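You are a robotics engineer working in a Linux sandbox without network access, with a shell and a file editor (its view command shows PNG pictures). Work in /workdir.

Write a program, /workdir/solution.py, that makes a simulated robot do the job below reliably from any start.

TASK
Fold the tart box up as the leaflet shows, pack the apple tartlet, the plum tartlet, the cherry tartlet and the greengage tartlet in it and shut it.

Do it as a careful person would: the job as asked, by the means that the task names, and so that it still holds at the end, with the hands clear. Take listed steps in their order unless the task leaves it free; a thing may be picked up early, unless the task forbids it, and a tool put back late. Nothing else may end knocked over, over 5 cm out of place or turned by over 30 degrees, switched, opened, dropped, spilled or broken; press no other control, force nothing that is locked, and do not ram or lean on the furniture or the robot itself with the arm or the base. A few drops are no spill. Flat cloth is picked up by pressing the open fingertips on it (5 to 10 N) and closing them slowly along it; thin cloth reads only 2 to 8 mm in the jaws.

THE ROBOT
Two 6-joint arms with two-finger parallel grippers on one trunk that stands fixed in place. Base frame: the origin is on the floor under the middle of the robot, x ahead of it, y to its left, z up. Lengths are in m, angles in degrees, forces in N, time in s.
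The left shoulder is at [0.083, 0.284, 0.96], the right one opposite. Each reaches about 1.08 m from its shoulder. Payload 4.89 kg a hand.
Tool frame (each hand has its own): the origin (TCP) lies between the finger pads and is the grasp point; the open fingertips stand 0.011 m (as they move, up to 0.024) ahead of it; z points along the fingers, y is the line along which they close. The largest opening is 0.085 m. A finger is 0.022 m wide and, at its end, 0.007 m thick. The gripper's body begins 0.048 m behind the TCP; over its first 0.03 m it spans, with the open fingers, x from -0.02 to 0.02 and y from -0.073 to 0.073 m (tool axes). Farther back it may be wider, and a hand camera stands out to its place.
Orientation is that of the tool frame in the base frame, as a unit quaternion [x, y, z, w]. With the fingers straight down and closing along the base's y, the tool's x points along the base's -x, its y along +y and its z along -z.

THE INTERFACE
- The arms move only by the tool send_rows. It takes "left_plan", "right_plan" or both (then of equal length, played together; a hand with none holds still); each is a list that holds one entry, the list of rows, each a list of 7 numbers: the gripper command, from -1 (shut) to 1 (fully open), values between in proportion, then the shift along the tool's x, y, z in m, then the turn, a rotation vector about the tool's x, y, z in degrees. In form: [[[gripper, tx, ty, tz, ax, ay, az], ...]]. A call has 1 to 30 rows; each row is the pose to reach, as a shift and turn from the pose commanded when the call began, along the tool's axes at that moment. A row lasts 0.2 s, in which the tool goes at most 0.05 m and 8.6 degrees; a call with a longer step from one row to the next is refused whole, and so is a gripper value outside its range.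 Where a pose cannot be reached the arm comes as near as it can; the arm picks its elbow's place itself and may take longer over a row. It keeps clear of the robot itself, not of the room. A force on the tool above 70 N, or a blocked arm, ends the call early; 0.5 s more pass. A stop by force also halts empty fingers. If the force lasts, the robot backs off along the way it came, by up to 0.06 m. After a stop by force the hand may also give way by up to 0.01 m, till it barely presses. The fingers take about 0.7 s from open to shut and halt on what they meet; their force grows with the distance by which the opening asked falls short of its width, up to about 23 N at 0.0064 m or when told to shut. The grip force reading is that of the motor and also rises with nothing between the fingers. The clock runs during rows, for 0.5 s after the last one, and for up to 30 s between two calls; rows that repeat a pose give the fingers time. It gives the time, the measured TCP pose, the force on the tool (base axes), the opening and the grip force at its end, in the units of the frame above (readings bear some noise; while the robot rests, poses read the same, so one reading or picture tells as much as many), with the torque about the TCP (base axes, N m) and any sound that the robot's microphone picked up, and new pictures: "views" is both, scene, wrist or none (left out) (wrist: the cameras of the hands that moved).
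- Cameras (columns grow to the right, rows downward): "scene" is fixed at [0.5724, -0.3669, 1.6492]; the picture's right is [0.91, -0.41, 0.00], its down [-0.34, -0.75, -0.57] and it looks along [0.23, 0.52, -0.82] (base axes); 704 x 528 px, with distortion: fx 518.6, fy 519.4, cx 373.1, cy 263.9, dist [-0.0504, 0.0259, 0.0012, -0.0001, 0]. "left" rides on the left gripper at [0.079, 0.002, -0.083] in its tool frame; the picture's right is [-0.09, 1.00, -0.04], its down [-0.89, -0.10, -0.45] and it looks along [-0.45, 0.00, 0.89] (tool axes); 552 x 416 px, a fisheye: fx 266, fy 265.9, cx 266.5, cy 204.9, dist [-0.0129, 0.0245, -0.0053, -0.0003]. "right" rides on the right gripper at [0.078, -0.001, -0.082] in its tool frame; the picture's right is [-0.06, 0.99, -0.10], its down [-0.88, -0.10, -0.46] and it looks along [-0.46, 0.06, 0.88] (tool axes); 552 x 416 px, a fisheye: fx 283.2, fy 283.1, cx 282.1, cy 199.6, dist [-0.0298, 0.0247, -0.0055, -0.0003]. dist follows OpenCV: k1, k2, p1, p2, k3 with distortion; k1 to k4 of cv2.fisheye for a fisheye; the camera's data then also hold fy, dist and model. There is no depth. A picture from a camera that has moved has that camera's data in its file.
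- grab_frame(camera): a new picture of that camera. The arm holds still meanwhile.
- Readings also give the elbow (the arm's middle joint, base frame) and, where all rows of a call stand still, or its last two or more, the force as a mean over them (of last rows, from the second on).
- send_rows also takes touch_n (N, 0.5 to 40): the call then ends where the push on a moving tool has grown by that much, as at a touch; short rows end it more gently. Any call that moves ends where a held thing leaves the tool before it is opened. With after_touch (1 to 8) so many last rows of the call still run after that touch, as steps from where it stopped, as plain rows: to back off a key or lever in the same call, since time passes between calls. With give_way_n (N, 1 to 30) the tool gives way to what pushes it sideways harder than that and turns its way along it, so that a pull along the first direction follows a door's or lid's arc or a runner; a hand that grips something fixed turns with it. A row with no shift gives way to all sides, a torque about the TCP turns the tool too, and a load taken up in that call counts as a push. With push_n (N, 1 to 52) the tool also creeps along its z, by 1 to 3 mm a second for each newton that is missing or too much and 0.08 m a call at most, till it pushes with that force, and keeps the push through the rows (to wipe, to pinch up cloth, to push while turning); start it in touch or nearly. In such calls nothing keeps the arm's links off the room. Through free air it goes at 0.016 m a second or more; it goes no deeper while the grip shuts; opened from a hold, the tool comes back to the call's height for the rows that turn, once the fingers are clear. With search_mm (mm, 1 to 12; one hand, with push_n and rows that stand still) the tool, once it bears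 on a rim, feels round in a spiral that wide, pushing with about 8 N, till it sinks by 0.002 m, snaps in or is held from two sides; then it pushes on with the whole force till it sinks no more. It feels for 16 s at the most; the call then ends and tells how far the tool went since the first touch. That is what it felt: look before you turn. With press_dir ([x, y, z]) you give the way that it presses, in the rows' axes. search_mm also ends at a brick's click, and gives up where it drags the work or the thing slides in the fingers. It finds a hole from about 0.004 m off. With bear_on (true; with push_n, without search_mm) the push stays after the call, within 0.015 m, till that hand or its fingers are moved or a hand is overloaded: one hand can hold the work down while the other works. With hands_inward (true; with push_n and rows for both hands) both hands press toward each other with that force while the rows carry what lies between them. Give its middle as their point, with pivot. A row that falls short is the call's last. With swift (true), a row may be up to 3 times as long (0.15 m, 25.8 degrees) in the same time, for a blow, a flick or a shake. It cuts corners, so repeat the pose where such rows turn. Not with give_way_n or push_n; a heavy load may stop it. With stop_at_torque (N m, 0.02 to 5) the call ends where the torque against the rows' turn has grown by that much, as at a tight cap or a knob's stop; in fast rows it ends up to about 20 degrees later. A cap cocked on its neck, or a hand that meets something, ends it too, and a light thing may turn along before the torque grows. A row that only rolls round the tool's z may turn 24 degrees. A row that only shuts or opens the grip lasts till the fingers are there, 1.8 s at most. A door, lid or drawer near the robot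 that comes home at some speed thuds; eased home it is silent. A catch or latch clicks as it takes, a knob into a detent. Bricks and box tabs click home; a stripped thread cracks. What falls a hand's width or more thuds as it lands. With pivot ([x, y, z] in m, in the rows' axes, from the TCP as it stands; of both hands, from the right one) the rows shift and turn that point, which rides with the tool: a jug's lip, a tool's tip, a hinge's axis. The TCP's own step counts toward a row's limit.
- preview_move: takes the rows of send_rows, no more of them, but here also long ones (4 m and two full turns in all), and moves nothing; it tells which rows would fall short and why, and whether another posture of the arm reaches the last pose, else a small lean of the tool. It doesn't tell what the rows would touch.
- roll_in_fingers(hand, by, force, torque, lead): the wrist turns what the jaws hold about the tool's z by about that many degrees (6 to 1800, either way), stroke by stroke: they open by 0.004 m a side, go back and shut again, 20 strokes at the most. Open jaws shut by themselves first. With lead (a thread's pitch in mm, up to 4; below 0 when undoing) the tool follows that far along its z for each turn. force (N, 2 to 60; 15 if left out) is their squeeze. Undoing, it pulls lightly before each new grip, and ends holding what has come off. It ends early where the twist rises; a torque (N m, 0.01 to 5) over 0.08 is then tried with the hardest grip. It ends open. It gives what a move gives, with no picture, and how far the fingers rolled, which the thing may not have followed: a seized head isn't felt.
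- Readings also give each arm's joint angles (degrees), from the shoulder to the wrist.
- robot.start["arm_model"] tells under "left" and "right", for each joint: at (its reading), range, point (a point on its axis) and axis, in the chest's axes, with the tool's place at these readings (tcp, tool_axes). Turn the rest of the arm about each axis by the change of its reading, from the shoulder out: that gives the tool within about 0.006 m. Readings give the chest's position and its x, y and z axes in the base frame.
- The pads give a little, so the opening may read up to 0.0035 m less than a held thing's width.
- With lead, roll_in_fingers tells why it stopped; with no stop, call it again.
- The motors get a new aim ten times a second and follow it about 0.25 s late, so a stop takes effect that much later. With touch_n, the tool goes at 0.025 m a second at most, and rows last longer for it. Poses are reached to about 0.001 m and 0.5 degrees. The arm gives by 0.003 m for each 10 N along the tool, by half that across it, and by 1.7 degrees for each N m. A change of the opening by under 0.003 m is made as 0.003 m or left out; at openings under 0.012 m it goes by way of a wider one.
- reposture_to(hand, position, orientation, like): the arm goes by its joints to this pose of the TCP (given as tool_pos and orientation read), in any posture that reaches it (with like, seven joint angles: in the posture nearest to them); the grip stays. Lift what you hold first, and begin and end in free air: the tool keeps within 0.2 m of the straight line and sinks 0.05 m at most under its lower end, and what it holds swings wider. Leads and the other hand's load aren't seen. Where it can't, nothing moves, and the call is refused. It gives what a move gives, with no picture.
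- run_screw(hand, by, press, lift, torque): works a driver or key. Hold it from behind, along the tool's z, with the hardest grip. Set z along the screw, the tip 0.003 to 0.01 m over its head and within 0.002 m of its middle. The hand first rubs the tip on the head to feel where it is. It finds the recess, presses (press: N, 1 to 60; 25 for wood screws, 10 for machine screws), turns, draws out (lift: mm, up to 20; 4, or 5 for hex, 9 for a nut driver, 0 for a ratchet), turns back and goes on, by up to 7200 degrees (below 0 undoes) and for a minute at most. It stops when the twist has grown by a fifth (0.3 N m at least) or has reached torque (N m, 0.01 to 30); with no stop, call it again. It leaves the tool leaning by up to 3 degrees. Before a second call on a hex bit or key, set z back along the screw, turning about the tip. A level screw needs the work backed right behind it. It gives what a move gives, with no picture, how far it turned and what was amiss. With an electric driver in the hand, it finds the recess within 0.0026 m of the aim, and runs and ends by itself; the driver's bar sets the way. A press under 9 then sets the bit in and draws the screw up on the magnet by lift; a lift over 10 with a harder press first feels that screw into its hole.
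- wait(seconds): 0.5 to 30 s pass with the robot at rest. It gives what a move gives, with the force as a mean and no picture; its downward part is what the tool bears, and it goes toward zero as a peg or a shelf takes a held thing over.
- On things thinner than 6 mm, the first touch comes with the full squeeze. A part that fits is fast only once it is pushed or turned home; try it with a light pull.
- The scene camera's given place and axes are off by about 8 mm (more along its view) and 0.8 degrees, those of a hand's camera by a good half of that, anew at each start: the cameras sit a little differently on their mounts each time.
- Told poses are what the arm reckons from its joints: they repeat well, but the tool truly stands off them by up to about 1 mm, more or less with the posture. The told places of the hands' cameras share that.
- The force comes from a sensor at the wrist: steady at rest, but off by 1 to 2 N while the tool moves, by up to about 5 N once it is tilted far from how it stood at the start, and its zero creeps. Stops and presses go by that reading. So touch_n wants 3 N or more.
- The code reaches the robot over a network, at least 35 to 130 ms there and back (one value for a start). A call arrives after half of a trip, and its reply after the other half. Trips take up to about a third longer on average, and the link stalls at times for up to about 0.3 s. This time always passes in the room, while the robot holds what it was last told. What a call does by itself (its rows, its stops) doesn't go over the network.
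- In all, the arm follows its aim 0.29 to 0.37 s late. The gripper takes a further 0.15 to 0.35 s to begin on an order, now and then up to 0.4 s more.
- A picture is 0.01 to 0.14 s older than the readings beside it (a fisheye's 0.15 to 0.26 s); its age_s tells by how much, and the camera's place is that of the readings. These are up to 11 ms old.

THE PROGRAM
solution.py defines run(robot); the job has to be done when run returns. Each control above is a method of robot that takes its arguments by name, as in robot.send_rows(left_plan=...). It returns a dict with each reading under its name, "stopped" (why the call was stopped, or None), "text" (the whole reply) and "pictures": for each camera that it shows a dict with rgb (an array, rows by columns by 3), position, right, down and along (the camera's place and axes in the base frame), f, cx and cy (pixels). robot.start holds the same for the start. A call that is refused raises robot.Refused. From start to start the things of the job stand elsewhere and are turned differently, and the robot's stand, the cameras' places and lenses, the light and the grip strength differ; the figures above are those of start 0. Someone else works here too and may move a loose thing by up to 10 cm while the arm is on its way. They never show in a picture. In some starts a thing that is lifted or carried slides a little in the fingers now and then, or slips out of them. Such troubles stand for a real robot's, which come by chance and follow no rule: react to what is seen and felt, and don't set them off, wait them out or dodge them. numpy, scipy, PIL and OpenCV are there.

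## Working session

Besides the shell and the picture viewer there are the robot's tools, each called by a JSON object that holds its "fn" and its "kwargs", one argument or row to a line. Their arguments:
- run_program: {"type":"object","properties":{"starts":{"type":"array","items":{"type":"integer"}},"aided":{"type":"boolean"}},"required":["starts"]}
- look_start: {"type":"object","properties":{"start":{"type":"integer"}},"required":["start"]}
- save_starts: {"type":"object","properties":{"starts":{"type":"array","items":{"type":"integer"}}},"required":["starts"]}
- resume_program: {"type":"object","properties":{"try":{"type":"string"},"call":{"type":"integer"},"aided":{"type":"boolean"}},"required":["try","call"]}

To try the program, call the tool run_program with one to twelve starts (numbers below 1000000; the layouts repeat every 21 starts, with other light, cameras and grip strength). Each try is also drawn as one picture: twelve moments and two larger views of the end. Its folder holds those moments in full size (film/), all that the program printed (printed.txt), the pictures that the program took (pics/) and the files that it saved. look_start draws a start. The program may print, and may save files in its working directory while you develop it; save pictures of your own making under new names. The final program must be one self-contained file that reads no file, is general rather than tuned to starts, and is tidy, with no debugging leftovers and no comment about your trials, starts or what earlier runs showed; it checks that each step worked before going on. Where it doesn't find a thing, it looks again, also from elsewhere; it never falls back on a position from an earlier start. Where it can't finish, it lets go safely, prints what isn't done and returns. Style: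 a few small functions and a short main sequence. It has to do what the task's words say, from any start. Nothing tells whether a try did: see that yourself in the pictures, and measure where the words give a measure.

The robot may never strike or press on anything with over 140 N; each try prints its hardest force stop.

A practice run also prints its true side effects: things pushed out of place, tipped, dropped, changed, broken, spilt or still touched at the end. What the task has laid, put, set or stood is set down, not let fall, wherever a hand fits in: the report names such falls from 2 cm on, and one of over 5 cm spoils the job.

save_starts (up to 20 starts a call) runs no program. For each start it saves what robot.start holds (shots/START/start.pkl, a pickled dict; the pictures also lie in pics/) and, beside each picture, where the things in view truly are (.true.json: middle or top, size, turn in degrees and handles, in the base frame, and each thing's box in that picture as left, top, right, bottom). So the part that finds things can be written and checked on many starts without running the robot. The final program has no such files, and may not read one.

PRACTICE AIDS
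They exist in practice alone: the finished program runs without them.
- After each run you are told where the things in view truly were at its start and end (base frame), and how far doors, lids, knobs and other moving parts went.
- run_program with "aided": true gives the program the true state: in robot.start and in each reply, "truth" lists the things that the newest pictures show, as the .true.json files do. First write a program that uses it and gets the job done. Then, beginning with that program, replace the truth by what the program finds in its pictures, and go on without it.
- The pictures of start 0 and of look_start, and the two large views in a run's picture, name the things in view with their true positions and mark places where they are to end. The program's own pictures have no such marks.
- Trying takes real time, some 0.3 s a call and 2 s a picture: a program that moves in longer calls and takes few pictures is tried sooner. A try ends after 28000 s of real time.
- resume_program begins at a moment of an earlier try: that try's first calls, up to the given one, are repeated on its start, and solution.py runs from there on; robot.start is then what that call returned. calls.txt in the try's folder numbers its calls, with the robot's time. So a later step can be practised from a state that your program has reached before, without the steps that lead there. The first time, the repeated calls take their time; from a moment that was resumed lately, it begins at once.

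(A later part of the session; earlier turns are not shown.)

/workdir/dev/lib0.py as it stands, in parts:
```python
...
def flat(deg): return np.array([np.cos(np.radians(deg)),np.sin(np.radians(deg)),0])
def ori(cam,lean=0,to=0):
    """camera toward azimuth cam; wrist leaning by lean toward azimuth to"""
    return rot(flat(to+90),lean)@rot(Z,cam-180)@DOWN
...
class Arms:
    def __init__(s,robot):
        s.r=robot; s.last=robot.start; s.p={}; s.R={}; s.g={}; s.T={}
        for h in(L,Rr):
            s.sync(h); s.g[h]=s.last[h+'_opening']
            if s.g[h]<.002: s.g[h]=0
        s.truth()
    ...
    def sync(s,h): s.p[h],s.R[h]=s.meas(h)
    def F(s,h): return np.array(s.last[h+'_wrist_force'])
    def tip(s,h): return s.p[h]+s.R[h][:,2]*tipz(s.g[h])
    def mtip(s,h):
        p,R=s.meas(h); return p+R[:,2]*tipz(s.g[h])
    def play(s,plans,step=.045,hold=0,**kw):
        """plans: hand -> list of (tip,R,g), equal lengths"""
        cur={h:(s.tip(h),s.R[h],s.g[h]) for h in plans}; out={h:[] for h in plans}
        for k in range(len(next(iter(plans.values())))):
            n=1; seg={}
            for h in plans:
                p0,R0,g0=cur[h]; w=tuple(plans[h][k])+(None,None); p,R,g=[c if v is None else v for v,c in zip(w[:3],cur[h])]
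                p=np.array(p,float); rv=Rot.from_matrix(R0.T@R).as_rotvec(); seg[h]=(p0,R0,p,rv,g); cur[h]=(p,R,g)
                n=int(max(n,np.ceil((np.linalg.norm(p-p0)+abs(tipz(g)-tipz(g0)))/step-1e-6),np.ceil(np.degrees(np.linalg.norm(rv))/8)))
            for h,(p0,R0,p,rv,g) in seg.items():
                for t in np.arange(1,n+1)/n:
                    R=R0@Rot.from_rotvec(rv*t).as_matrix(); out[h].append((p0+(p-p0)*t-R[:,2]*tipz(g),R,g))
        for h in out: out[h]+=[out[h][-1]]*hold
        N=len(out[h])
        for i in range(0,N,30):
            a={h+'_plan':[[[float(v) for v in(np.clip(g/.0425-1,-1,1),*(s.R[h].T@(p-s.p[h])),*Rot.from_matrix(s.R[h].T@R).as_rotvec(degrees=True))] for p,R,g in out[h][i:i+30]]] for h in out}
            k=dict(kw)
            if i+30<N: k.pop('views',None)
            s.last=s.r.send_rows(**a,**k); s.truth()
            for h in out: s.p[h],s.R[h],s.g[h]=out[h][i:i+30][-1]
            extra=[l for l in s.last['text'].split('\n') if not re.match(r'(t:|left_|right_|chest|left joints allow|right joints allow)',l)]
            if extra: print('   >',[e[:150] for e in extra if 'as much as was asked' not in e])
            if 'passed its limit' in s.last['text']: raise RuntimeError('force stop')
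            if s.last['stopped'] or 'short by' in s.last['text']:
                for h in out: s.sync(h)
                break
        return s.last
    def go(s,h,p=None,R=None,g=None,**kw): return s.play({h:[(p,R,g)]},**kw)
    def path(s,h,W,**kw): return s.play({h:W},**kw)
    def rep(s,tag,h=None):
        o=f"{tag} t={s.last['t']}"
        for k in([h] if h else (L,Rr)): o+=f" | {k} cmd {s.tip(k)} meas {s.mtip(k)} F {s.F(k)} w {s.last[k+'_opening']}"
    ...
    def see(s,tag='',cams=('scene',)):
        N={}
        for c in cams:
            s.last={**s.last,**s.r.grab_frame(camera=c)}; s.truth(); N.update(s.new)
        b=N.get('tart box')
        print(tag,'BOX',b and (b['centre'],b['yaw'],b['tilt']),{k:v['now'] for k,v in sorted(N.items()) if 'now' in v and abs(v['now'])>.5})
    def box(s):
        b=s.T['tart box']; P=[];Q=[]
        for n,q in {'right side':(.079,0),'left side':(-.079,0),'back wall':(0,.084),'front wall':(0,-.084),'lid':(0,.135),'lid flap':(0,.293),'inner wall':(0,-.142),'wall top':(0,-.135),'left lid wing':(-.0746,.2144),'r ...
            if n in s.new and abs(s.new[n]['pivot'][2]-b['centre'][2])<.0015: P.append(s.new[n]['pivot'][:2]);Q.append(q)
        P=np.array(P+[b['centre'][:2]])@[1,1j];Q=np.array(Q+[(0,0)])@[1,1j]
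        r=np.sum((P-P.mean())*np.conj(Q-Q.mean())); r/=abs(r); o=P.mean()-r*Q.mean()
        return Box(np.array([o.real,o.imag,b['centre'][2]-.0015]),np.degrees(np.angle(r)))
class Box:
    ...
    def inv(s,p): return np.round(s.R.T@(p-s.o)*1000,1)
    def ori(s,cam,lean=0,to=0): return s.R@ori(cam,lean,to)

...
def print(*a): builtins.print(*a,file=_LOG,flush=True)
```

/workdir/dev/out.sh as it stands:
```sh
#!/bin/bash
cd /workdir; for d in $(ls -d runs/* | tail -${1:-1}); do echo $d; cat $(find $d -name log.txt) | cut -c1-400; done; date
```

```bash
/workdir/dev/out.sh
```

```text
runs/009_start20
 BOX ([0.729, 0.066, 0.738], -3.0, 0) {'right side': 17.2}
110 [ 4.  -0.1 -1.1]
 BOX ([0.729, 0.066, 0.738], -3.0, 0) {'right side': 108.0}
released BOX ([0.73, 0.066, 0.738], -3.0, 0) {'right side': 55.1}
130 [3.9 0.5 0.7]
 BOX ([0.73, 0.066, 0.738], -3.0, 0) {'right side': 127.1}
released BOX ([0.73, 0.066, 0.738], -3.0, 0) {'right side': 65.9}
130 [ 3.5 -0.5  0.5]
 BOX ([0.73, 0.066, 0.738], -3.0, 0) {'right side': 127.9}
held 5 [3.3 0.2 0.2]
released BOX ([0.73, 0.066, 0.738], -3.0, 0) {'right side': 74.9}
130 [2.  1.8 2. ]
 BOX ([0.73, 0.066, 0.738], -3.0, 0) {'right side': 127.6}
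held 20 [1.9 2.1 2. ]
released BOX ([0.73, 0.066, 0.738], -3.0, 0) {'right side': 75.6}
150 [6.3 0.4 5.8]
 BOX ([0.73, 0.066, 0.738], -3.0, 0) {'right back ear': -15.1, 'right front ear': -15.1, 'right side': 142.0}
released BOX ([0.73, 0.066, 0.738], -3.0, 0) {'right back ear': -1.9, 'right front ear': -1.9, 'right side': 80.0}
150 [8.1 0.7 5.4]
 BOX ([0.73, 0.067, 0.738], -3.0, 0) {'right back ear': -15.7, 'right front ear': -15.8, 'right side': 142.1}
held 5 [7.  0.9 5. ]
released BOX ([0.73, 0.067, 0.738], -3.0, 0) {'right back ear': -5.9, 'right front ear': -5.9, 'right side': 84.5}
150 [5.3 0.3 6.2]
 BOX ([0.73, 0.067, 0.738], -3.0, 0) {'right back ear': -17.5, 'right front ear': -17.5, 'right side': 142.5}
held 20 [4.3 0.6 5.8]
released BOX ([0.73, 0.067, 0.738], -3.0, 0) {'right back ear': -8.1, 'right front ear': -8.1, 'right side': 85.3}
165 [ 5.7  1.  14. ]
 BOX ([0.73, 0.067, 0.738], -3.0, 0) {'right back ear': -43.5, 'right front ear': -43.5, 'right side': 151.4}
released BOX ([0.73, 0.067, 0.738], -3.0, 0) {'right back ear': -23.2, 'right front ear': -23.2, 'right side': 87.6}
165 [2.5 0.9 9.9]
 BOX ([0.73, 0.067, 0.738], -3.0, 0) {'right back ear': -61.2, 'right front ear': -61.2, 'right side': 156.0}
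held 5 [1.6 0.8 8.4]
released BOX ([0.73, 0.067, 0.738], -3.0, 0) {'right back ear': -37.1, 'right front ear': -37.1, 'right side': 93.6}
165 [2.9 1.1 7.5]
 BOX ([0.73, 0.067, 0.738], -3.0, 0) {'right back ear': -68.6, 'right front ear': -68.6, 'right side': 157.8}
held 20 [2.5 1.1 7.5]
released BOX ([0.73, 0.067, 0.738], -3.0, 0) {'right back ear': -38.9, 'right front ear': -38.9, 'right side': 94.4}
175 [ 1.6  1.8 16. ]
 BOX ([0.73, 0.067, 0.738], -3.0, 0) {'right back ear': -76.8, 'right front ear': -76.8, 'right side': 160.5}
held 5 [ 1.5  2.  16.1]
released BOX ([0.73, 0.067, 0.738], -3.0, 0) {'right back ear': -43.7, 'right front ear': -43.7, 'right side': 95.9}
later BOX ([0.73, 0.067, 0.738], -3.0, 0) {'right back ear': -43.7, 'right front ear': -43.7, 'right side': 95.9}
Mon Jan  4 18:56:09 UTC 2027
```

```bash
cd /workdir; cat > dev/e7.py <<'E'
def run(robot):
    A=Arms(robot); B=A.box(); z=B.o[2]; H=L
    def test(name,xy,R,g,dz,d,step=.005):
        A.see('',('left',)); B=A.box(); B.o[2]=z
        R=B.ori(*R); low=min((R@[a*.011,b*(g/2+.007),0])[2] for a in(-1,1) for b in(-1,1))
        sh=-R[:,0]*.011*np.sign(round(R[2,0],3)); sh[2]=0
        p=B(*xy,3)-Z*low-sh
        A.go(H,p+Z*.03,R,g,hold=3); A.go(H,p+Z*.004); A.go(H,p-Z*dz,step=.004,hold=2); f0=A.F(H)
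        A.go(H,p-Z*dz+B.R@d,step=step,hold=1); print(name,f0,A.F(H)); A.go(H,A.tip(H)+Z*.04); A.see('',('left',))
    test('open light',(0,60),(180,),.085,.001,[-.03,0,0])
    test('open hard',(0,60),(180,),.085,.008,[-.03,0,0])
    test('open hard',(0,60),(180,),.085,.008,[0,.03,0])
    test('shut hard',(0,60),(180,),0,.008,[-.03,0,0])
    test('lean',(0,60),(180,30,180),.085,.005,[-.03,0,0])
    test('slots',(0,-77),(90,30,90),.08,.005,[0,.03,0])
    test('slots',(0,-77),(90,30,90),.08,.005,[-.03,0,0])
E
cat dev/lib0.py dev/e7.py > solution.py
```

```text
(no output)
```

{"fn": "run_program", "kwargs": {
  "starts": [20,17],
  "aided": true
}}

```text
start 20: the program ran to its end; ended at 53 s after 49 calls; force stops 0; side effects: none; picture: runs/010_start20/film.png
truly, at the start (base frame, m): tart box middle [0.731, 0.065, 0.738], turned -4.0 degrees; apple tartlet middle [0.937, -0.122, 0.759], turned -64.0 degrees; tart box inside top [0.731, 0.067, 0.74], turned -4.0 degrees; plum tartlet middle [0.986, -0.196, 0.759], turned -150.0 degrees; cherry tartlet middle [0.833, -0.217, 0.759], turned 175.0 degrees; greengage tartlet middle [0.887, -0.286, 0.759], turned -118.0 degrees; tart box left back ear middle [0.634, 0.181, 0.738], turned to 0.0 degrees (shut 90.0, open 0.0); tart box left side middle [0.627, 0.072, 0.738], turned to -0.0 degrees (shut 90.0, open 0.0); tart box left lid wing middle [0.651, 0.289, 0.738], turned to 0.0 degrees (shut 90.0, open 0.0); tart box left front ear middle [0.619, -0.038, 0.738], turned to -0.0 degrees (shut 90.0, open 0.0); tart box back wall middle [0.738, 0.175, 0.738], turned to -0.0 degrees (shut 90.0, open 0.0); tart box lid middle [0.745, 0.279, 0.738], turned to 0.0 degrees (shut 90.0,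 open 0.0); tart box front wall middle [0.724, -0.044, 0.738], turned to -0.0 degrees (shut 90.0, open 0.0); pastry board middle [0.908, -0.204, 0.743], turned 130.0 degrees; tart box inner wall middle [0.72, -0.102, 0.738], turned to 0.0 degrees (shut 90.0, open 0.0); tart box wall top middle [0.722, -0.073, 0.738], turned to -0.0 degrees (shut 90.0, open 0.0)
truly, at the end (base frame, m): tart box middle [0.72, 0.092, 0.739], turned -6.0 degrees; apple tartlet middle [0.937, -0.122, 0.759], turned -64.0 degrees; tart box inside top [0.72, 0.094, 0.74], turned -6.0 degrees; plum tartlet middle [0.986, -0.196, 0.759], turned -150.0 degrees; cherry tartlet middle [0.833, -0.217, 0.759], turned 175.0 degrees; greengage tartlet middle [0.887, -0.286, 0.759], turned -118.0 degrees; tart box front wall middle [0.71, -0.017, 0.739], turned to 0.0 degrees (shut 90.0, open 0.0); tart box wall top middle [0.707, -0.046, 0.739], turned to -0.0 degrees (shut 90.0, open 0.0); tart box inner wall middle [0.704, -0.074, 0.739], turned to -0.0 degrees (shut 90.0, open 0.0); tart box left front ear middle [0.606, -0.007, 0.739], turned to 0.0 degrees (shut 90.0, open 0.0); tart box left side middle [0.616, 0.102, 0.739], turned to 0.0 degrees (shut 90.0, open 0.0); tart box right front ear middle [0.814, -0.027, 0.739], turned to 0.0 degrees (shut 90.0, open 0.0); tart box right side middle [0.824, 0.082, 0.739], turned to 0.1 degrees (shut 90.0, open 0.0); tart box back wall middle [0.731, 0.201, 0.739], turned to -0.0 degrees (shut 90.0, open 0.0); tart box left back ear middle [0.627, 0.211, 0.739], turned to 0.0 degrees (shut 90.0, open 0.0); tart box right back ear middle [0.835, 0.191, 0.739], turned to 0.1 degrees (shut 90.0, open 0.0)
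truly, parts that move: tart box left back ear turns from 90 (shut) to 0 (open) degrees: 0 at the start, 0 to 0 on the way, 0 at the end; tart box left side turns from 90 (shut) to 0 (open) degrees: -0 at the start, -0 to -0 on the way, 0 at the end; tart box left lid wing turns from 90 (shut) to 0 (open) degrees: 0 at the start, 0 to 0 on the way, 0 at the end; tart box left front ear turns from 90 (shut) to 0 (open) degrees: -0 at the start, -0 to -0 on the way, 0 at the end; tart box back wall turns from 90 (shut) to 0 (open) degrees: -0 at the start, -0 to -0 on the way, -0 at the end; tart box lid turns from 90 (shut) to 0 (open) degrees: 0 at the start, 0 to 0 on the way, 0 at the end; tart box front wall turns from 90 (shut) to 0 (open) degrees: -0 at the start, -0 to -0 on the way, 0 at the end; tart box inner wall turns from 90 (shut) to 0 (open) degrees: 0 at the start, 0 to 0 on the way, -0 at the end

start 17: the program ran to its end; ended at 57 s after 49 calls; force stops 0; side effects: none; picture: runs/010_start17/film.png
truly, at the start (base frame, m): tart box middle [0.697, 0.223, 0.737], turned -8.0 degrees; apple tartlet middle [0.815, -0.226, 0.759], turned 31.0 degrees; tart box inside top [0.698, 0.225, 0.738], turned -8.0 degrees; plum tartlet middle [0.898, -0.132, 0.759], turned 92.0 degrees; cherry tartlet middle [0.825, -0.062, 0.759], turned 115.0 degrees; greengage tartlet middle [0.745, -0.176, 0.759], turned 64.0 degrees; tart box left side middle [0.594, 0.238, 0.737], turned to -0.0 degrees (shut 90.0, open 0.0); tart box back wall middle [0.713, 0.332, 0.737], turned to -0.0 degrees (shut 90.0, open 0.0); tart box left back ear middle [0.609, 0.346, 0.737], turned to 0.0 degrees (shut 90.0, open 0.0); tart box front wall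 middle [0.682, 0.115, 0.737], turned to -0.0 degrees (shut 90.0, open 0.0); tart box right side middle [0.801, 0.209, 0.737], turned to -0.0 degrees (shut 90.0, open 0.0); tart box left front ear middle [0.578, 0.129, 0.737], turned to -0.0 degrees (shut 90.0, open 0.0); tart box wall top middle [0.678, 0.086, 0.737], turned to -0.0 degrees (shut 90.0, open 0.0); tart box right back ear middle [0.816, 0.317, 0.737], turned to 0.0 degrees (shut 90.0, open 0.0); tart box inner wall middle [0.674, 0.058, 0.737], turned to 0.0 degrees (shut 90.0, open 0.0); tart box right front ear middle [0.785, 0.1, 0.737], turned to -0.0 degrees (shut 90.0, open 0.0)
truly, at the end (base frame, m): tart box middle [0.686, 0.239, 0.737], turned -10.0 degrees; apple tartlet middle [0.815, -0.226, 0.759], turned 31.0 degrees; tart box inside top [0.686, 0.241, 0.738], turned -10.0 degrees; plum tartlet middle [0.898, -0.132, 0.759], turned 92.0 degrees; cherry tartlet middle [0.825, -0.062, 0.759], turned 115.0 degrees; greengage tartlet middle [0.745, -0.176, 0.759], turned 64.0 degrees; tart box front wall middle [0.667, 0.131, 0.737], turned to 0.2 degrees (shut 90.0, open 0.0); tart box wall top middle [0.662, 0.102, 0.737], turned to -0.0 degrees (shut 90.0, open 0.0); tart box inner wall middle [0.657, 0.074, 0.737], turned to 0.0 degrees (shut 90.0, open 0.0); tart box left front ear middle [0.564, 0.148, 0.737], turned to 0.1 degrees (shut 90.0, open 0.0); tart box left side middle [0.583, 0.257, 0.737], turned to 0.5 degrees (shut 90.0, open 0.0); tart box right front ear middle [0.77, 0.113, 0.737], turned to 0.3 degrees (shut 90.0, open 0.0); tart box right side middle [0.789, 0.221, 0.737], turned to 0.1 degrees (shut 90.0, open 0.0); tart box back wall middle [0.705, 0.347,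 0.737], turned to -0.0 degrees (shut 90.0, open 0.0); tart box left back ear middle [0.601, 0.364, 0.737], turned to 0.0 degrees (shut 90.0, open 0.0); tart box right back ear middle [0.807, 0.329, 0.737], turned to 0.0 degrees (shut 90.0, open 0.0)
truly, parts that move: tart box left side turns from 90 (shut) to 0 (open) degrees: -0 at the start, -0 to 0.5 on the way, 0.5 at the end; tart box back wall turns from 90 (shut) to 0 (open) degrees: -0 at the start, -0 to -0 on the way, -0 at the end; tart box left back ear turns from 90 (shut) to 0 (open) degrees: 0 at the start, 0 to 0 on the way, 0 at the end; tart box front wall turns from 90 (shut) to 0 (open) degrees: -0 at the start, -0 to 0.2 on the way, 0.2 at the end; tart box right side turns from 90 (shut) to 0 (open) degrees: -0 at the start, -0 to 0.1 on the way, 0.1 at the end; tart box left front ear turns from 90 (shut) to 0 (open) degrees: -0 at the start, -0 to 0.1 on the way, 0.1 at the end; tart box wall top turns from 90 (shut) to 0 (open) degrees: -0 at the start, -0 to -0 on the way, -0 at the end; tart box right back ear turns from 90 (shut) to 0 (open) degrees: 0 at the start, 0 to 0 on the way, 0 at the end
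```

```bash
/workdir/dev/out.sh 2
```

```text
runs/010_start17
 BOX ([0.697, 0.223, 0.737], -8.0, 0) {}
open light [-0.2  0.6  4.3] [ 2.1 -0.8  3.9]
 BOX ([0.697, 0.223, 0.737], -8.0, 0) {}
 BOX ([0.697, 0.223, 0.737], -8.0, 0) {}
open hard [-5.9  0.5 18.3] [ 6.  -1.3 10.9]
   > ['stopped in row 1 (left hand): the held thing left the tool; the commanded pose is now the measured one']
 BOX ([0.697, 0.223, 0.737], -8.0, 0) {}
 BOX ([0.697, 0.223, 0.737], -8.0, 0) {}
open hard [-6.1  0.3 18.6] [-0.7 -7.6 14.7]
   > ['stopped in row 1 (left hand): the held thing left the tool; the commanded pose is now the measured one']
 BOX ([0.697, 0.225, 0.737], -8.0, 0) {}
 BOX ([0.697, 0.225, 0.737], -8.0, 0) {}
shut hard [-5.8  0.6 17.7] [ 5.4 -1.3 14.9]
 BOX ([0.697, 0.225, 0.737], -8.0, 0) {}
 BOX ([0.697, 0.225, 0.737], -8.0, 0) {}
lean [-0.2  2.4  9.7] [4.8 2.4 8.6]
 BOX ([0.697, 0.225, 0.737], -8.0, 0) {}
 BOX ([0.697, 0.225, 0.737], -8.0, 0) {}
slots [-1.2  0.3  7. ] [-0.8 -6.1 11.7]
 BOX ([0.699, 0.238, 0.737], -8.0, 0) {}
 BOX ([0.699, 0.238, 0.737], -8.0, 0) {}
slots [-0.9  0.3  8.2] [4.8 0.7 5.5]
 BOX ([0.686, 0.239, 0.737], -10.0, 0) {}
runs/010_start20
 BOX ([0.731, 0.065, 0.738], -4.0, 0) {}
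open light [0.  0.7 2.5] [2.1 0.9 2.2]
 BOX ([0.731, 0.065, 0.739], -4.0, 0) {}
 BOX ([0.731, 0.065, 0.739], -4.0, 0) {}
open hard [-5.   1.8 16.1] [ 6.7 -0.7 10.7]
   > ['stopped in row 1 (left hand): the held thing left the tool; the commanded pose is now the measured one']
 BOX ([0.731, 0.065, 0.739], -4.0, 0) {}
 BOX ([0.731, 0.065, 0.739], -4.0, 0) {}
open hard [-5.2  2.5 16.7] [-0.7 -7.  12.5]
   > ['stopped in row 1 (left hand): the held thing left the tool; the commanded pose is now the measured one']
 BOX ([0.731, 0.066, 0.739], -4.0, 0) {}
 BOX ([0.731, 0.066, 0.739], -4.0, 0) {}
shut hard [-4.7  2.2 16.4] [ 8.3  0.1 14.2]
 BOX ([0.731, 0.066, 0.739], -4.0, 0) {}
 BOX ([0.731, 0.066, 0.739], -4.0, 0) {}
lean [-2.5  0.7  9.9] [ 3.8 -0.5  9.2]
 BOX ([0.731, 0.066, 0.739], -4.0, 0) {}
 BOX ([0.731, 0.066, 0.739], -4.0, 0) {}
slots [ 0.2 -0.7  5. ] [-0.4 -7.4  8.4]
 BOX ([0.732, 0.091, 0.739], -3.0, 0) {}
 BOX ([0.732, 0.091, 0.739], -3.0, 0) {}
slots [ 0.  -0.9  5.4] [ 4.1 -0.8  3.6]
 BOX ([0.72, 0.092, 0.739], -6.0, 0) {}
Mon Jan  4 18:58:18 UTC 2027
```

```bash
cd /workdir; python3 - <<'E'
s=open('/workdir/dev/lib0.py').read()
s=s.replace("    def go(s,h,p=None,R=None,g=None,**kw): return s.play({h:[(p,R,g)]},**kw)","""    def go(s,h,p=None,R=None,g=None,**kw):
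        s.play({h:[(p,R,g)]},**kw)
        if 'left the tool' in s.last['text']: s.play({h:[(p,R,g)]},**kw)
        return s.last""")
s=s.replace("if extra: print('   >',[e[:150] for e in extra if 'as much as was asked' not in e])","extra=[e[:170] for e in extra if 'as much as was asked' not in e]\n            if extra: print('   >',extra)")
s=s.replace("s.last=s.r.send_rows(**a,**k);","s.last=s.r.send_rows(**a,**k); s.n+=1;").replace("s.r=robot;","s.r=robot; s.n=0;").replace("s.last={**s.last,**s.r.grab_frame(camera=c)};","s.n+=1; s.last={**s.last,**s.r.grab_frame(camera=c)};")
s=s.replace("print(tag,'BOX'","print(f'#{s.n}',tag,'BOX'")
s=s.replace("    def path(s","    def wait(s,t): s.n+=1; s.last=s.r.wait(seconds=t)\n    def path(s")
open('/workdir/dev/lib0.py','w').write(s)
E
cat > dev/prim.py <<'E'
def info(A,B,tag,h): print(f'#{A.n}',tag,h,'cmd',B.inv(A.tip(h)),'meas',B.inv(A.mtip(h)),'F',np.round(B.R.T@A.F(h),1),'w',A.last[h+'_opening'],A.last[h+'_gripper_force'])
def low(R,g): return abs(R[2,0])*.011+abs(R[2,1])*(g/2+.007)
def hold(A,B,h,x,y,R,z=3,depth=9,g=0):
    p=B(x,y,z)+Z*low(R,g)
    A.go(h,p+Z*.09,R,g); A.go(h,p+Z*.008); A.go(h,p-Z*depth/1000,step=.004,hold=2); info(A,B,'hold',h)
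def lift(A,B,h,hinge,az,length,cam,upto=60,pre=3,g=.04,lean=7,dbg=False):
    u=B.R@flat(az); o=B(*hinge,1.5); R=B.ori(cam,lean,az); e=R[:,1]*np.sign(R[:,1]@u)*g/2
    p=o+u*(length+8)/1000-e
    A.go(h,p+Z*.07,R,g); A.go(h,p+Z*.006,hold=1); A.go(h,p-Z*.006,step=.002,touch_n=3); info(A,B,'table',h)
    A.go(h,A.tip(h)-u*.016,step=.002,touch_n=4); info(A,B,'edge',h)
    c=A.tip(h); r=(length-pre)/1000; o=c-u*length/1000; print('edge at',B.inv(c+e))
    W=[(o+r*(u*np.cos(t)+Z*np.sin(t)),) for t in np.radians(np.arange(0,upto+1,5))]
    if dbg:
        for i in range(0,len(W),3): A.path(h,W[max(i-2,0):i+1],hold=2); info(A,B,f'l{i*5}',h); A.see()
    else: A.path(h,W[:1]+W,hold=3); info(A,B,'lifted',h)
    A.go(h,A.tip(h)+u*.03+Z*.01)
def over(A,B,h,hinge,az,length,cam,a0,a1,wait=5):
    u=B.R@flat(az); o=B(*hinge,1.5); R=B.ori(cam)
    def at(a):
        t=np.radians(a)
        if a<=90: x,z=length*np.cos(t)+1.5*np.sin(t)-4*np.clip((70-a)/30,0,1),max(length*np.sin(t)-8,2)
        else: x,z=(length-8)*np.cos(t)+1.5*np.sin(t),(length-8)*np.sin(t)-1.5*np.cos(t)
        return o+(u*(x+7)+Z*z)/1000
    s=at(a0); s=s+u*((length+14)/1000-(s-o)@u)
    A.go(h,s+Z*.04,R,0,hold=2); A.go(h,s)
    A.path(h,[(at(a),) for a in np.linspace(a0,a1,int((a1-a0)/8)+2)],step=.008,hold=2); A.wait(wait); info(A,B,'over',h); A.see('held',(h,))
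    A.path(h,[(at(a),) for a in np.linspace(a1,a1*.55,5)]+[(at(a1*.55)+Z*.05,)])
def ear(A,B,h,sx,sy,R,a1=145,z=14,r=42,wait=5):
    def at(a):
        t=np.radians(a); d=np.array([-sx*np.sin(t),sy*np.cos(t),0]); n=np.array([sx*np.cos(t),sy*np.sin(t),0])
        nb=B.R@n; off=11*abs(nb@R[:,0])+9*abs(nb@R[:,1])+1.5
        return B(*(np.array([sx*81,sy*80.7,z])+d*r+n*off))
    A.go(h,at(-15)+Z*.07,R,0); A.go(h,at(-15))
    A.path(h,[(at(a),) for a in np.linspace(-15,a1,14)],hold=2); A.wait(wait); info(A,B,'ear',h); A.see('held',(h,))
    A.path(h,[(at(a),) for a in np.linspace(a1,65,5)]+[(at(65)+Z*.07,)])
def getbox(A,z,cams=('scene',)):
    A.see('',cams); B=A.box(); B.o[2]=z; return B
E
cat > dev/e8.py <<'E'
def run(robot):
    A=Arms(robot); B=A.box(); z=B.o[2]
    A.go(L,B(0,150,150))
    hold(A,B,Rr,0,-45,B.ori(180,30,-90))
    for sx in(1,-1):
        az=0 if sx>0 else 180
        lift(A,B,L,(79*sx,35),az,51,90,dbg=sx>0); A.see('rel')
        over(A,B,L,(79*sx,35),az,51,90,25,140); A.see('rel')
    for sx in(1,-1):
        ear(A,B,L,sx,1,B.ori(90,5,90)); A.see('rel')
    A.go(L,B(0,150,150)); A.go(Rr,A.tip(Rr)+Z*.1); A.go(Rr,B(0,-150,100))
    B=getbox(A,z)
    hold(A,B,L,0,35,B.ori(180,25,90))
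    for sx in(1,-1):
        ear(A,B,Rr,sx,-1,B.ori(270,12,-90)); A.see('rel')
E
cat dev/lib0.py dev/prim.py dev/e8.py > solution.py
```

```text
(no output)
```

{"fn": "run_program", "kwargs": {
  "starts": [20],
  "aided": true
}}

```text
start 20: the program ran to its end; ended at 137 s after 76 calls; force stops 0; side effects: tart box is still touched; picture: runs/011_start20/film.png
truly, at the start (base frame, m): tart box middle [0.731, 0.065, 0.738], turned -4.0 degrees; apple tartlet middle [0.937, -0.122, 0.759], turned -64.0 degrees; tart box inside top [0.731, 0.067, 0.74], turned -4.0 degrees; plum tartlet middle [0.986, -0.196, 0.759], turned -150.0 degrees; cherry tartlet middle [0.833, -0.217, 0.759], turned 175.0 degrees; greengage tartlet middle [0.887, -0.286, 0.759], turned -118.0 degrees; tart box left back ear middle [0.634, 0.181, 0.738], turned to 0.0 degrees (shut 90.0, open 0.0); tart box left side middle [0.627, 0.072, 0.738], turned to -0.0 degrees (shut 90.0, open 0.0); tart box left lid wing middle [0.651, 0.289, 0.738], turned to 0.0 degrees (shut 90.0, open 0.0); tart box left front ear middle [0.619, -0.038, 0.738], turned to -0.0 degrees (shut 90.0, open 0.0); tart box back wall middle [0.738, 0.175, 0.738], turned to -0.0 degrees (shut 90.0, open 0.0); tart box lid middle [0.745, 0.279, 0.738], turned to 0.0 degrees (shut 90.0, open 0.0); tart box front wall middle [0.724, -0.044, 0.738], turned to -0.0 degrees (shut 90.0, open 0.0); pastry board middle [0.908, -0.204, 0.743], turned 130.0 degrees; tart box inner wall middle [0.72, -0.102, 0.738], turned to 0.0 degrees (shut 90.0, open 0.0); tart box wall top middle [0.722, -0.073, 0.738], turned to -0.0 degrees (shut 90.0, open 0.0)
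truly, at the end (base frame, m): tart box middle [0.742, 0.065, 0.738], turned -4.0 degrees; apple tartlet middle [0.937, -0.122, 0.759], turned -64.0 degrees; tart box inside top [0.743, 0.066, 0.74], turned -4.0 degrees; plum tartlet middle [0.986, -0.196, 0.759], turned -150.0 degrees; cherry tartlet middle [0.833, -0.217, 0.759], turned 175.0 degrees; greengage tartlet middle [0.887, -0.286, 0.759], turned -118.0 degrees; tart box back wall middle [0.75, 0.174, 0.738], turned to 0.0 degrees (shut 90.0, open 0.0); tart box right side middle [0.847, 0.058, 0.739], turned to 0.2 degrees (shut 90.0, open 0.0); tart box left side middle [0.638, 0.072, 0.739], turned to 0.1 degrees (shut 90.0, open 0.0); tart box front wall middle [0.735, -0.045, 0.738], turned to -0.0 degrees (shut 90.0, open 0.0); tart box right back ear middle [0.854, 0.167, 0.739], turned to -0.0 degrees (shut 90.0, open 0.0); tart box wall top middle [0.733, -0.074, 0.738], turned to -0.0 degrees (shut 90.0, open 0.0); tart box left back ear middle [0.645, 0.181, 0.739], turned to 0.0 degrees (shut 90.0, open 0.0); tart box left front ear middle [0.631, -0.038, 0.739], turned to 0.0 degrees (shut 90.0, open 0.0); tart box inner wall middle [0.731, -0.102, 0.738], turned to 0.0 degrees (shut 90.0, open 0.0); tart box lid middle [0.757, 0.278, 0.738], turned to -0.0 degrees (shut 90.0, open 0.0)
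truly, parts that move: tart box left back ear turns from 90 (shut) to 0 (open) degrees: 0 at the start, 0 to 0 on the way, 0 at the end; tart box left side turns from 90 (shut) to 0 (open) degrees: -0 at the start, -0 to 0.1 on the way, 0.1 at the end; tart box left lid wing turns from 90 (shut) to 0 (open) degrees: 0 at the start, 0 to 0 on the way, 0 at the end; tart box left front ear turns from 90 (shut) to 0 (open) degrees: -0 at the start, -0 to -0 on the way, 0 at the end; tart box back wall turns from 90 (shut) to 0 (open) degrees: -0 at the start, -0 to -0 on the way, 0 at the end; tart box lid turns from 90 (shut) to 0 (open) degrees: 0 at the start, 0 to 0 on the way, -0 at the end; tart box front wall turns from 90 (shut) to 0 (open) degrees: -0 at the start, -0 to -0 on the way, -0 at the end; tart box inner wall turns from 90 (shut) to 0 (open) degrees: 0 at the start, 0 to 0 on the way, 0 at the end
```

```bash
/workdir/dev/out.sh
```

```text
runs/011_start20
#4 hold right cmd [ -0.  -45.   -2.5] meas [ -0.  -45.    4.5] F [-2.4 -1.  13.7] w 0.0 50.8
#7 table left cmd [118.1  34.9   3.3] meas [118.1  34.9   3.3] F [0.  0.  0.2] w 0.0396 0.0
#8 edge left cmd [109.1  35.    3.6] meas [109.1  35.    3.6] F [ 0.3  0.1 -0.5] w 0.0396 0.1
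edge at [129.   35.    1.2]
#9 l0 left cmd [106.1  35.    3.6] meas [106.9  34.4   2.9] F [0.8 0.3 0.1] w 0.0396 0.1
#10  BOX ([0.728, 0.065, 0.739], -4.0, 0) {}
#11 l15 left cmd [104.5  35.   16. ] meas [104.6  35.   15.4] F [ 1.   0.2 -0.7] w 0.0396 0.2
#12  BOX ([0.728, 0.065, 0.739], -4.0, 0) {}
#13 l30 left cmd [99.7 35.  27.6] meas [100.2  35.1  26.7] F [ 0.5 -0.4 -0.5] w 0.0396 0.1
#14  BOX ([0.728, 0.065, 0.739], -4.0, 0) {}
#15 l45 left cmd [92.1 35.  37.6] meas [92.9 34.3 36.8] F [ 0.4  0.3 -0.5] w 0.0396 0.1
#16  BOX ([0.728, 0.065, 0.739], -4.0, 0) {}
#17 l60 left cmd [82.1 35.  45.2] meas [82.6 34.8 43.8] F [ 0.7 -0.1 -0.3] w 0.0396 0.1
#18  BOX ([0.728, 0.065, 0.739], -4.0, 0) {}
#20 rel BOX ([0.728, 0.065, 0.739], -4.0, 0) {}
#24 over left cmd [54.  35.  30.3] meas [54.4 35.1 29.3] F [-0.   0.4  0.4] w 0.0 56.4
#25 held BOX ([0.728, 0.065, 0.739], -4.0, 0) {}
#27 rel BOX ([0.728, 0.065, 0.739], -4.0, 0) {}
#30 table left cmd [-117.9   35.     3.2] meas [-117.9   35.     3.2] F [-0.1 -0.2  0.7] w 0.04 0.0
#31 edge left cmd [-101.9   35.     3.2] meas [-102.5   35.4    3.6] F [-1.6  0.2  0.5] w 0.04 0.3
edge at [-121.8   35.     0.8]
#32 lifted left cmd [-74.9  35.   44.8] meas [-75.2  35.   45.1] F [-0.7  0.4  0.1] w 0.04 0.1
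#34 rel BOX ([0.742, 0.065, 0.739], -4.0, 0) {}
#38 over left cmd [-54.   35.   30.3] meas [-54.3  35.7  30. ] F [-0.5  0.5  0.2] w 0.0 57.0
#39 held BOX ([0.742, 0.065, 0.739], -4.0, 0) {}
#41 rel BOX ([0.742, 0.065, 0.739], -4.0, 0) {}
#45 ear left cmd [44.5 55.  14. ] meas [44.2 55.2 14.1] F [-0.5  0.2 -0.6] w 0.0 56.6
#46 held BOX ([0.742, 0.065, 0.739], -4.0, 0) {}
#48 rel BOX ([0.742, 0.065, 0.739], -4.0, 0) {}
#52 ear left cmd [-44.5  55.   14. ] meas [-44.1  55.2  13.7] F [-0.1  0.3  0. ] w 0.0 56.8
#53 held BOX ([0.742, 0.065, 0.739], -4.0, 0) {}
#55 rel BOX ([0.742, 0.065, 0.739], -4.0, 0) {}
#59  BOX ([0.742, 0.065, 0.739], -4.0, 0) {}
#62 hold left cmd [ 0. 35. -3.] meas [ 0.3 34.8  3.7] F [-3.5  0.2 14. ] w 0.0 57.3
#66 ear right cmd [ 44.6 -54.9  14. ] meas [ 44.2 -55.6  22.8] F [ 0.5 -0.1  0. ] w 0.0 52.0
#67 held BOX ([0.742, 0.065, 0.738], -4.0, 0) {}
#69 rel BOX ([0.742, 0.065, 0.738], -4.0, 0) {}
#73 ear right cmd [-44.6 -54.9  14. ] meas [-45.  -55.9  21. ] F [ 1.3  0.1 -0.3] w 0.0 51.7
#74 held BOX ([0.742, 0.065, 0.738], -4.0, 0) {}
#76 rel BOX ([0.742, 0.065, 0.738], -4.0, 0) {}
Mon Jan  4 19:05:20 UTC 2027
```

```bash
cd /workdir; cat > dev/e9.py <<'E'
def run(robot):
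    A=Arms(robot); B=A.box(); z=B.o[2]
    A.go(L,B(0,150,150))
    hold(A,B,Rr,0,-45,B.ori(180,30,-90))
    A.wait(2); info(A,B,'wait',Rr)
    A.go(L,B(0,160,150)); info(A,B,'moved',Rr)
    A.go(L,B(118,35,75),B.ori(90,7,0),.04); info(A,B,'moved',Rr); print(A.last['text'])
    A.go(L,B(118,35,10),hold=2); info(A,B,'moved',Rr)
    A.go(L,B(118,35,-3),step=.002,touch_n=3); info(A,B,'moved',Rr); print(A.last['text'])
    A.go(L,B(118,35,10),hold=2); info(A,B,'moved',Rr)
E
cat dev/lib0.py dev/prim.py dev/e9.py > solution.py
```

```text
(no output)
```

{"fn": "run_program", "kwargs": {
  "starts": [20],
  "aided": true
}}

```text
start 20: the program ran to its end; ended at 20 s after 10 calls; force stops 0; side effects: tart box is still touched; picture: runs/012_start20/film.png
truly, at the start (base frame, m): tart box middle [0.731, 0.065, 0.738], turned -4.0 degrees; apple tartlet middle [0.937, -0.122, 0.759], turned -64.0 degrees; tart box inside top [0.731, 0.067, 0.74], turned -4.0 degrees; plum tartlet middle [0.986, -0.196, 0.759], turned -150.0 degrees; cherry tartlet middle [0.833, -0.217, 0.759], turned 175.0 degrees; greengage tartlet middle [0.887, -0.286, 0.759], turned -118.0 degrees; tart box left back ear middle [0.634, 0.181, 0.738], turned to 0.0 degrees (shut 90.0, open 0.0); tart box left side middle [0.627, 0.072, 0.738], turned to -0.0 degrees (shut 90.0, open 0.0); tart box left lid wing middle [0.651, 0.289, 0.738], turned to 0.0 degrees (shut 90.0, open 0.0); tart box left front ear middle [0.619, -0.038, 0.738], turned to -0.0 degrees (shut 90.0, open 0.0); tart box back wall middle [0.738, 0.175, 0.738], turned to -0.0 degrees (shut 90.0, open 0.0); tart box lid middle [0.745, 0.279, 0.738], turned to 0.0 degrees (shut 90.0, open 0.0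); tart box front wall middle [0.724, -0.044, 0.738], turned to -0.0 degrees (shut 90.0, open 0.0); pastry board middle [0.908, -0.204, 0.743], turned 130.0 degrees; tart box inner wall middle [0.72, -0.102, 0.738], turned to 0.0 degrees (shut 90.0, open 0.0); tart box wall top middle [0.722, -0.073, 0.738], turned to -0.0 degrees (shut 90.0, open 0.0)
truly, at the end (base frame, m): tart box middle [0.731, 0.065, 0.738], turned -4.0 degrees; apple tartlet middle [0.937, -0.122, 0.759], turned -64.0 degrees; tart box inside top [0.731, 0.067, 0.74], turned -4.0 degrees; plum tartlet middle [0.986, -0.196, 0.759], turned -150.0 degrees; cherry tartlet middle [0.833, -0.217, 0.759], turned 175.0 degrees; greengage tartlet middle [0.887, -0.286, 0.759], turned -118.0 degrees; tart box right side middle [0.836, 0.058, 0.739], turned to 0.0 degrees (shut 90.0, open 0.0); tart box front wall middle [0.724, -0.044, 0.739], turned to 0.0 degrees (shut 90.0, open 0.0); tart box right back ear middle [0.843, 0.167, 0.739], turned to 0.0 degrees (shut 90.0, open 0.0); tart box wall top middle [0.722, -0.073, 0.739], turned to -0.0 degrees (shut 90.0, open 0.0); tart box inner wall middle [0.72, -0.102, 0.739], turned to -0.0 degrees (shut 90.0, open 0.0); tart box left front ear middle [0.62, -0.038, 0.739], turned to 0.0 degrees (shut 90.0, open 0.0); tart box right front ear middle [0.828, -0.051, 0.739], turned to 0.0 degrees (shut 90.0, open 0.0); tart box left side middle [0.627, 0.072, 0.739], turned to 0.0 degrees (shut 90.0, open 0.0); tart box back wall middle [0.738, 0.175, 0.739], turned to 0.0 degrees (shut 90.0, open 0.0); tart box right lid wing middle [0.84, 0.276, 0.738], turned to 0.0 degrees (shut 90.0, open 0.0)
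truly, parts that move: tart box left back ear turns from 90 (shut) to 0 (open) degrees: 0 at the start, 0 to 0 on the way, 0 at the end; tart box left side turns from 90 (shut) to 0 (open) degrees: -0 at the start, -0 to -0 on the way, 0 at the end; tart box left lid wing turns from 90 (shut) to 0 (open) degrees: 0 at the start, 0 to 0 on the way, 0 at the end; tart box left front ear turns from 90 (shut) to 0 (open) degrees: -0 at the start, -0 to -0 on the way, 0 at the end; tart box back wall turns from 90 (shut) to 0 (open) degrees: -0 at the start, -0 to -0 on the way, 0 at the end; tart box lid turns from 90 (shut) to 0 (open) degrees: 0 at the start, 0 to 0 on the way, -0 at the end; tart box front wall turns from 90 (shut) to 0 (open) degrees: -0 at the start, -0 to -0 on the way, 0 at the end; tart box inner wall turns from 90 (shut) to 0 (open) degrees: 0 at the start, 0 to 0 on the way, -0 at the end
```

```bash
/workdir/dev/out.sh
```

```text
runs/012_start20
#4 hold right cmd [ -0.  -45.   -2.5] meas [ -0.  -45.2   4.4] F [-1.9 -1.2 13.7] w 0.0 51.6
#5 wait right cmd [ -0.  -45.   -2.5] meas [ -0.  -45.2   4.4] F [-2.2 -0.9 13.6] w 0.0 51.1
#6 moved right cmd [ -0.  -45.   -2.5] meas [ -0.  -45.2   4.4] F [-1.6 -1.3 13.7] w 0.0 51.4
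#7 moved right cmd [ -0.  -45.   -2.5] meas [  0.1 -45.2   4.4] F [-2.  -1.4 13.7] w 0.0 51.2
t: 15.1
left_tool_pos: [0.854, 0.0922, 0.8331]
left_orientation: [0.729, 0.682, -0.041, -0.045]
left_wrist_force: [0.3, 0.6, -0.3]
left_ft_torque: [-0.08, 0.06, 0.01]
left_opening: 0.0396
left_gripper_force: 0.1
left_joint angles: [13.2, 66.2, 0.0, 30.6, 89.8, 88.9, -80.7]
left_elbow: [0.4369, 0.325, 1.1321]
right_tool_pos: [0.7273, 0.008, 0.7613]
right_orientation: [0.032, 0.964, 0.262, 0.009]
right_wrist_force: [-2.1, -1.3, 13.7]
right_ft_torque: [0.14, 0.25, 0.19]
right_opening: 0.0
right_gripper_force: 51.2
right_joint angles: [14.3, 51.7, 0.0, 82.2, 144.2, 61.3, 20.7]
right_elbow: [0.3811, -0.331, 1.224]
left joints allow a turn about the tool's z of: [90.0, -250.0]
chest position: [-0.0003, -0.0, 0.9599]
chest axes: [[1.0, 0.0, 0.0004], [0.0, 1.0, 0.0], [-0.0004, 0.0, 1.0]]
#8 moved right cmd [ -0.  -45.   -2.5] meas [  0.1 -45.1   4.4] F [-1.7 -0.9 13.6] w 0.0 51.7
#9 moved right cmd [ -0.  -45.   -2.5] meas [ -0.1 -45.1   5.6] F [1.2 0.2 2.2] w 0.0 51.4
t: 18.3
left_tool_pos: [0.8537, 0.0921, 0.7615]
left_orientation: [0.729, 0.682, -0.041, -0.045]
left_wrist_force: [0.3, 0.3, 0.5]
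left_ft_torque: [-0.02, 0.06, 0.02]
left_opening: 0.0396
left_gripper_force: 0.0
left_joint angles: [13.1, 69.3, 0.0, 34.9, 97.3, 88.9, -80.7]
left_elbow: [0.446, 0.3231, 1.1099]
right_tool_pos: [0.7271, 0.0081, 0.7625]
right_orientation: [0.032, 0.964, 0.263, 0.009]
right_wrist_force: [1.2, 0.1, 2.2]
right_ft_torque: [0.06, 0.17, 0.16]
right_opening: 0.0
right_gripper_force: 51.4
right_joint angles: [14.2, 51.5, 0.0, 82.3, 144.2, 61.2, 20.7]
right_elbow: [0.3811, -0.331, 1.224]
left joints allow a turn about the tool's z of: [90.0, -250.0]
chest position: [-0.0001, -0.0, 0.9599]
chest axes: [[1.0, 0.0, 0.0001], [0.0, 1.0, 0.0], [-0.0001, 0.0, 1.0]]
stopped in row 6 (left hand): the force on the tool changed by as much as was asked; the commanded pose now lies on the row's line, as far along as the tool got
#10 moved right cmd [ -0.  -45.   -2.5] meas [ -0.1 -45.1   5.6] F [1.3 0.1 2.5] w 0.0 51.7
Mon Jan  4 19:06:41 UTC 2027
```

```bash
cd /workdir; python3 - <<'E'
s=open('/workdir/dev/prim.py').read()
s=s.replace("A.go(h,p+Z*.008); A.go(h,p-Z*depth/1000,step=.004,hold=2);","A.go(h,p+Z*.008); A.go(h,p-Z*.002,step=.005); A.go(h,hold=8,push_n=force,bear_on=True,press_dir=[float(v) for v in -R[2]]); A.sync(h);").replace("depth=9","force=20")
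open('/workdir/dev/prim.py','w').write(s)
E
cat dev/lib0.py dev/prim.py dev/e8.py > solution.py
```

```text
(no output)
```

{"fn": "run_program", "kwargs": {
  "starts": [20],
  "aided": true
}}

```text
start 20: the program ran to its end; ended at 142 s after 78 calls; force stops 0; side effects: tart box is still touched; picture: runs/013_start20/film.png
truly, at the start (base frame, m): tart box middle [0.731, 0.065, 0.738], turned -4.0 degrees; apple tartlet middle [0.937, -0.122, 0.759], turned -64.0 degrees; tart box inside top [0.731, 0.067, 0.74], turned -4.0 degrees; plum tartlet middle [0.986, -0.196, 0.759], turned -150.0 degrees; cherry tartlet middle [0.833, -0.217, 0.759], turned 175.0 degrees; greengage tartlet middle [0.887, -0.286, 0.759], turned -118.0 degrees; tart box left back ear middle [0.634, 0.181, 0.738], turned to 0.0 degrees (shut 90.0, open 0.0); tart box left side middle [0.627, 0.072, 0.738], turned to -0.0 degrees (shut 90.0, open 0.0); tart box left lid wing middle [0.651, 0.289, 0.738], turned to 0.0 degrees (shut 90.0, open 0.0); tart box left front ear middle [0.619, -0.038, 0.738], turned to -0.0 degrees (shut 90.0, open 0.0); tart box back wall middle [0.738, 0.175, 0.738], turned to -0.0 degrees (shut 90.0, open 0.0); tart box lid middle [0.745, 0.279, 0.738], turned to 0.0 degrees (shut 90.0, open 0.0); tart box front wall middle [0.724, -0.044, 0.738], turned to -0.0 degrees (shut 90.0, open 0.0); pastry board middle [0.908, -0.204, 0.743], turned 130.0 degrees; tart box inner wall middle [0.72, -0.102, 0.738], turned to 0.0 degrees (shut 90.0, open 0.0); tart box wall top middle [0.722, -0.073, 0.738], turned to -0.0 degrees (shut 90.0, open 0.0)
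truly, at the end (base frame, m): tart box middle [0.733, 0.065, 0.738], turned -4.0 degrees; apple tartlet middle [0.937, -0.122, 0.759], turned -64.0 degrees; tart box inside top [0.734, 0.067, 0.74], turned -4.0 degrees; plum tartlet middle [0.986, -0.196, 0.759], turned -150.0 degrees; cherry tartlet middle [0.833, -0.217, 0.759], turned 175.0 degrees; greengage tartlet middle [0.887, -0.286, 0.759], turned -118.0 degrees; tart box back wall middle [0.742, 0.174, 0.738], turned to 0.0 degrees (shut 90.0, open 0.0); tart box front wall middle [0.725, -0.045, 0.738], turned to -0.0 degrees (shut 90.0, open 0.0); tart box wall top middle [0.723, -0.073, 0.739], turned to 0.1 degrees (shut 90.0, open 0.0); tart box left front ear middle [0.621, -0.037, 0.739], turned to -0.0 degrees (shut 90.0, open 0.0); tart box right side middle [0.838, 0.057, 0.741], turned to 5.9 degrees (shut 90.0, open 0.0); tart box left side middle [0.629, 0.073, 0.739], turned to 0.0 degrees (shut 90.0, open 0.0); tart box inner wall middle [0.721, -0.102, 0.739], turned to -0.0 degrees (shut 90.0, open 0.0); tart box right back ear middle [0.846, 0.166, 0.741], turned to -0.0 degrees (shut 90.0, open 0.0); tart box left back ear middle [0.637, 0.182, 0.739], turned to 0.0 degrees (shut 90.0, open 0.0); tart box lid middle [0.749, 0.279, 0.739], turned to -0.0 degrees (shut 90.0, open 0.0)
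truly, parts that move: tart box left back ear turns from 90 (shut) to 0 (open) degrees: 0 at the start, 0 to 0 on the way, 0 at the end; tart box left side turns from 90 (shut) to 0 (open) degrees: -0 at the start, -0 to -0 on the way, 0 at the end; tart box left lid wing turns from 90 (shut) to 0 (open) degrees: 0 at the start, 0 to 0 on the way, 0 at the end; tart box left front ear turns from 90 (shut) to 0 (open) degrees: -0 at the start, -0 to -0 on the way, -0 at the end; tart box back wall turns from 90 (shut) to 0 (open) degrees: -0 at the start, -0 to -0 on the way, 0 at the end; tart box lid turns from 90 (shut) to 0 (open) degrees: 0 at the start, 0 to 0 on the way, -0 at the end; tart box front wall turns from 90 (shut) to 0 (open) degrees: -0 at the start, -0 to -0 on the way, -0 at the end; tart box inner wall turns from 90 (shut) to 0 (open) degrees: 0 at the start, 0 to 0 on the way, -0 at the end
```

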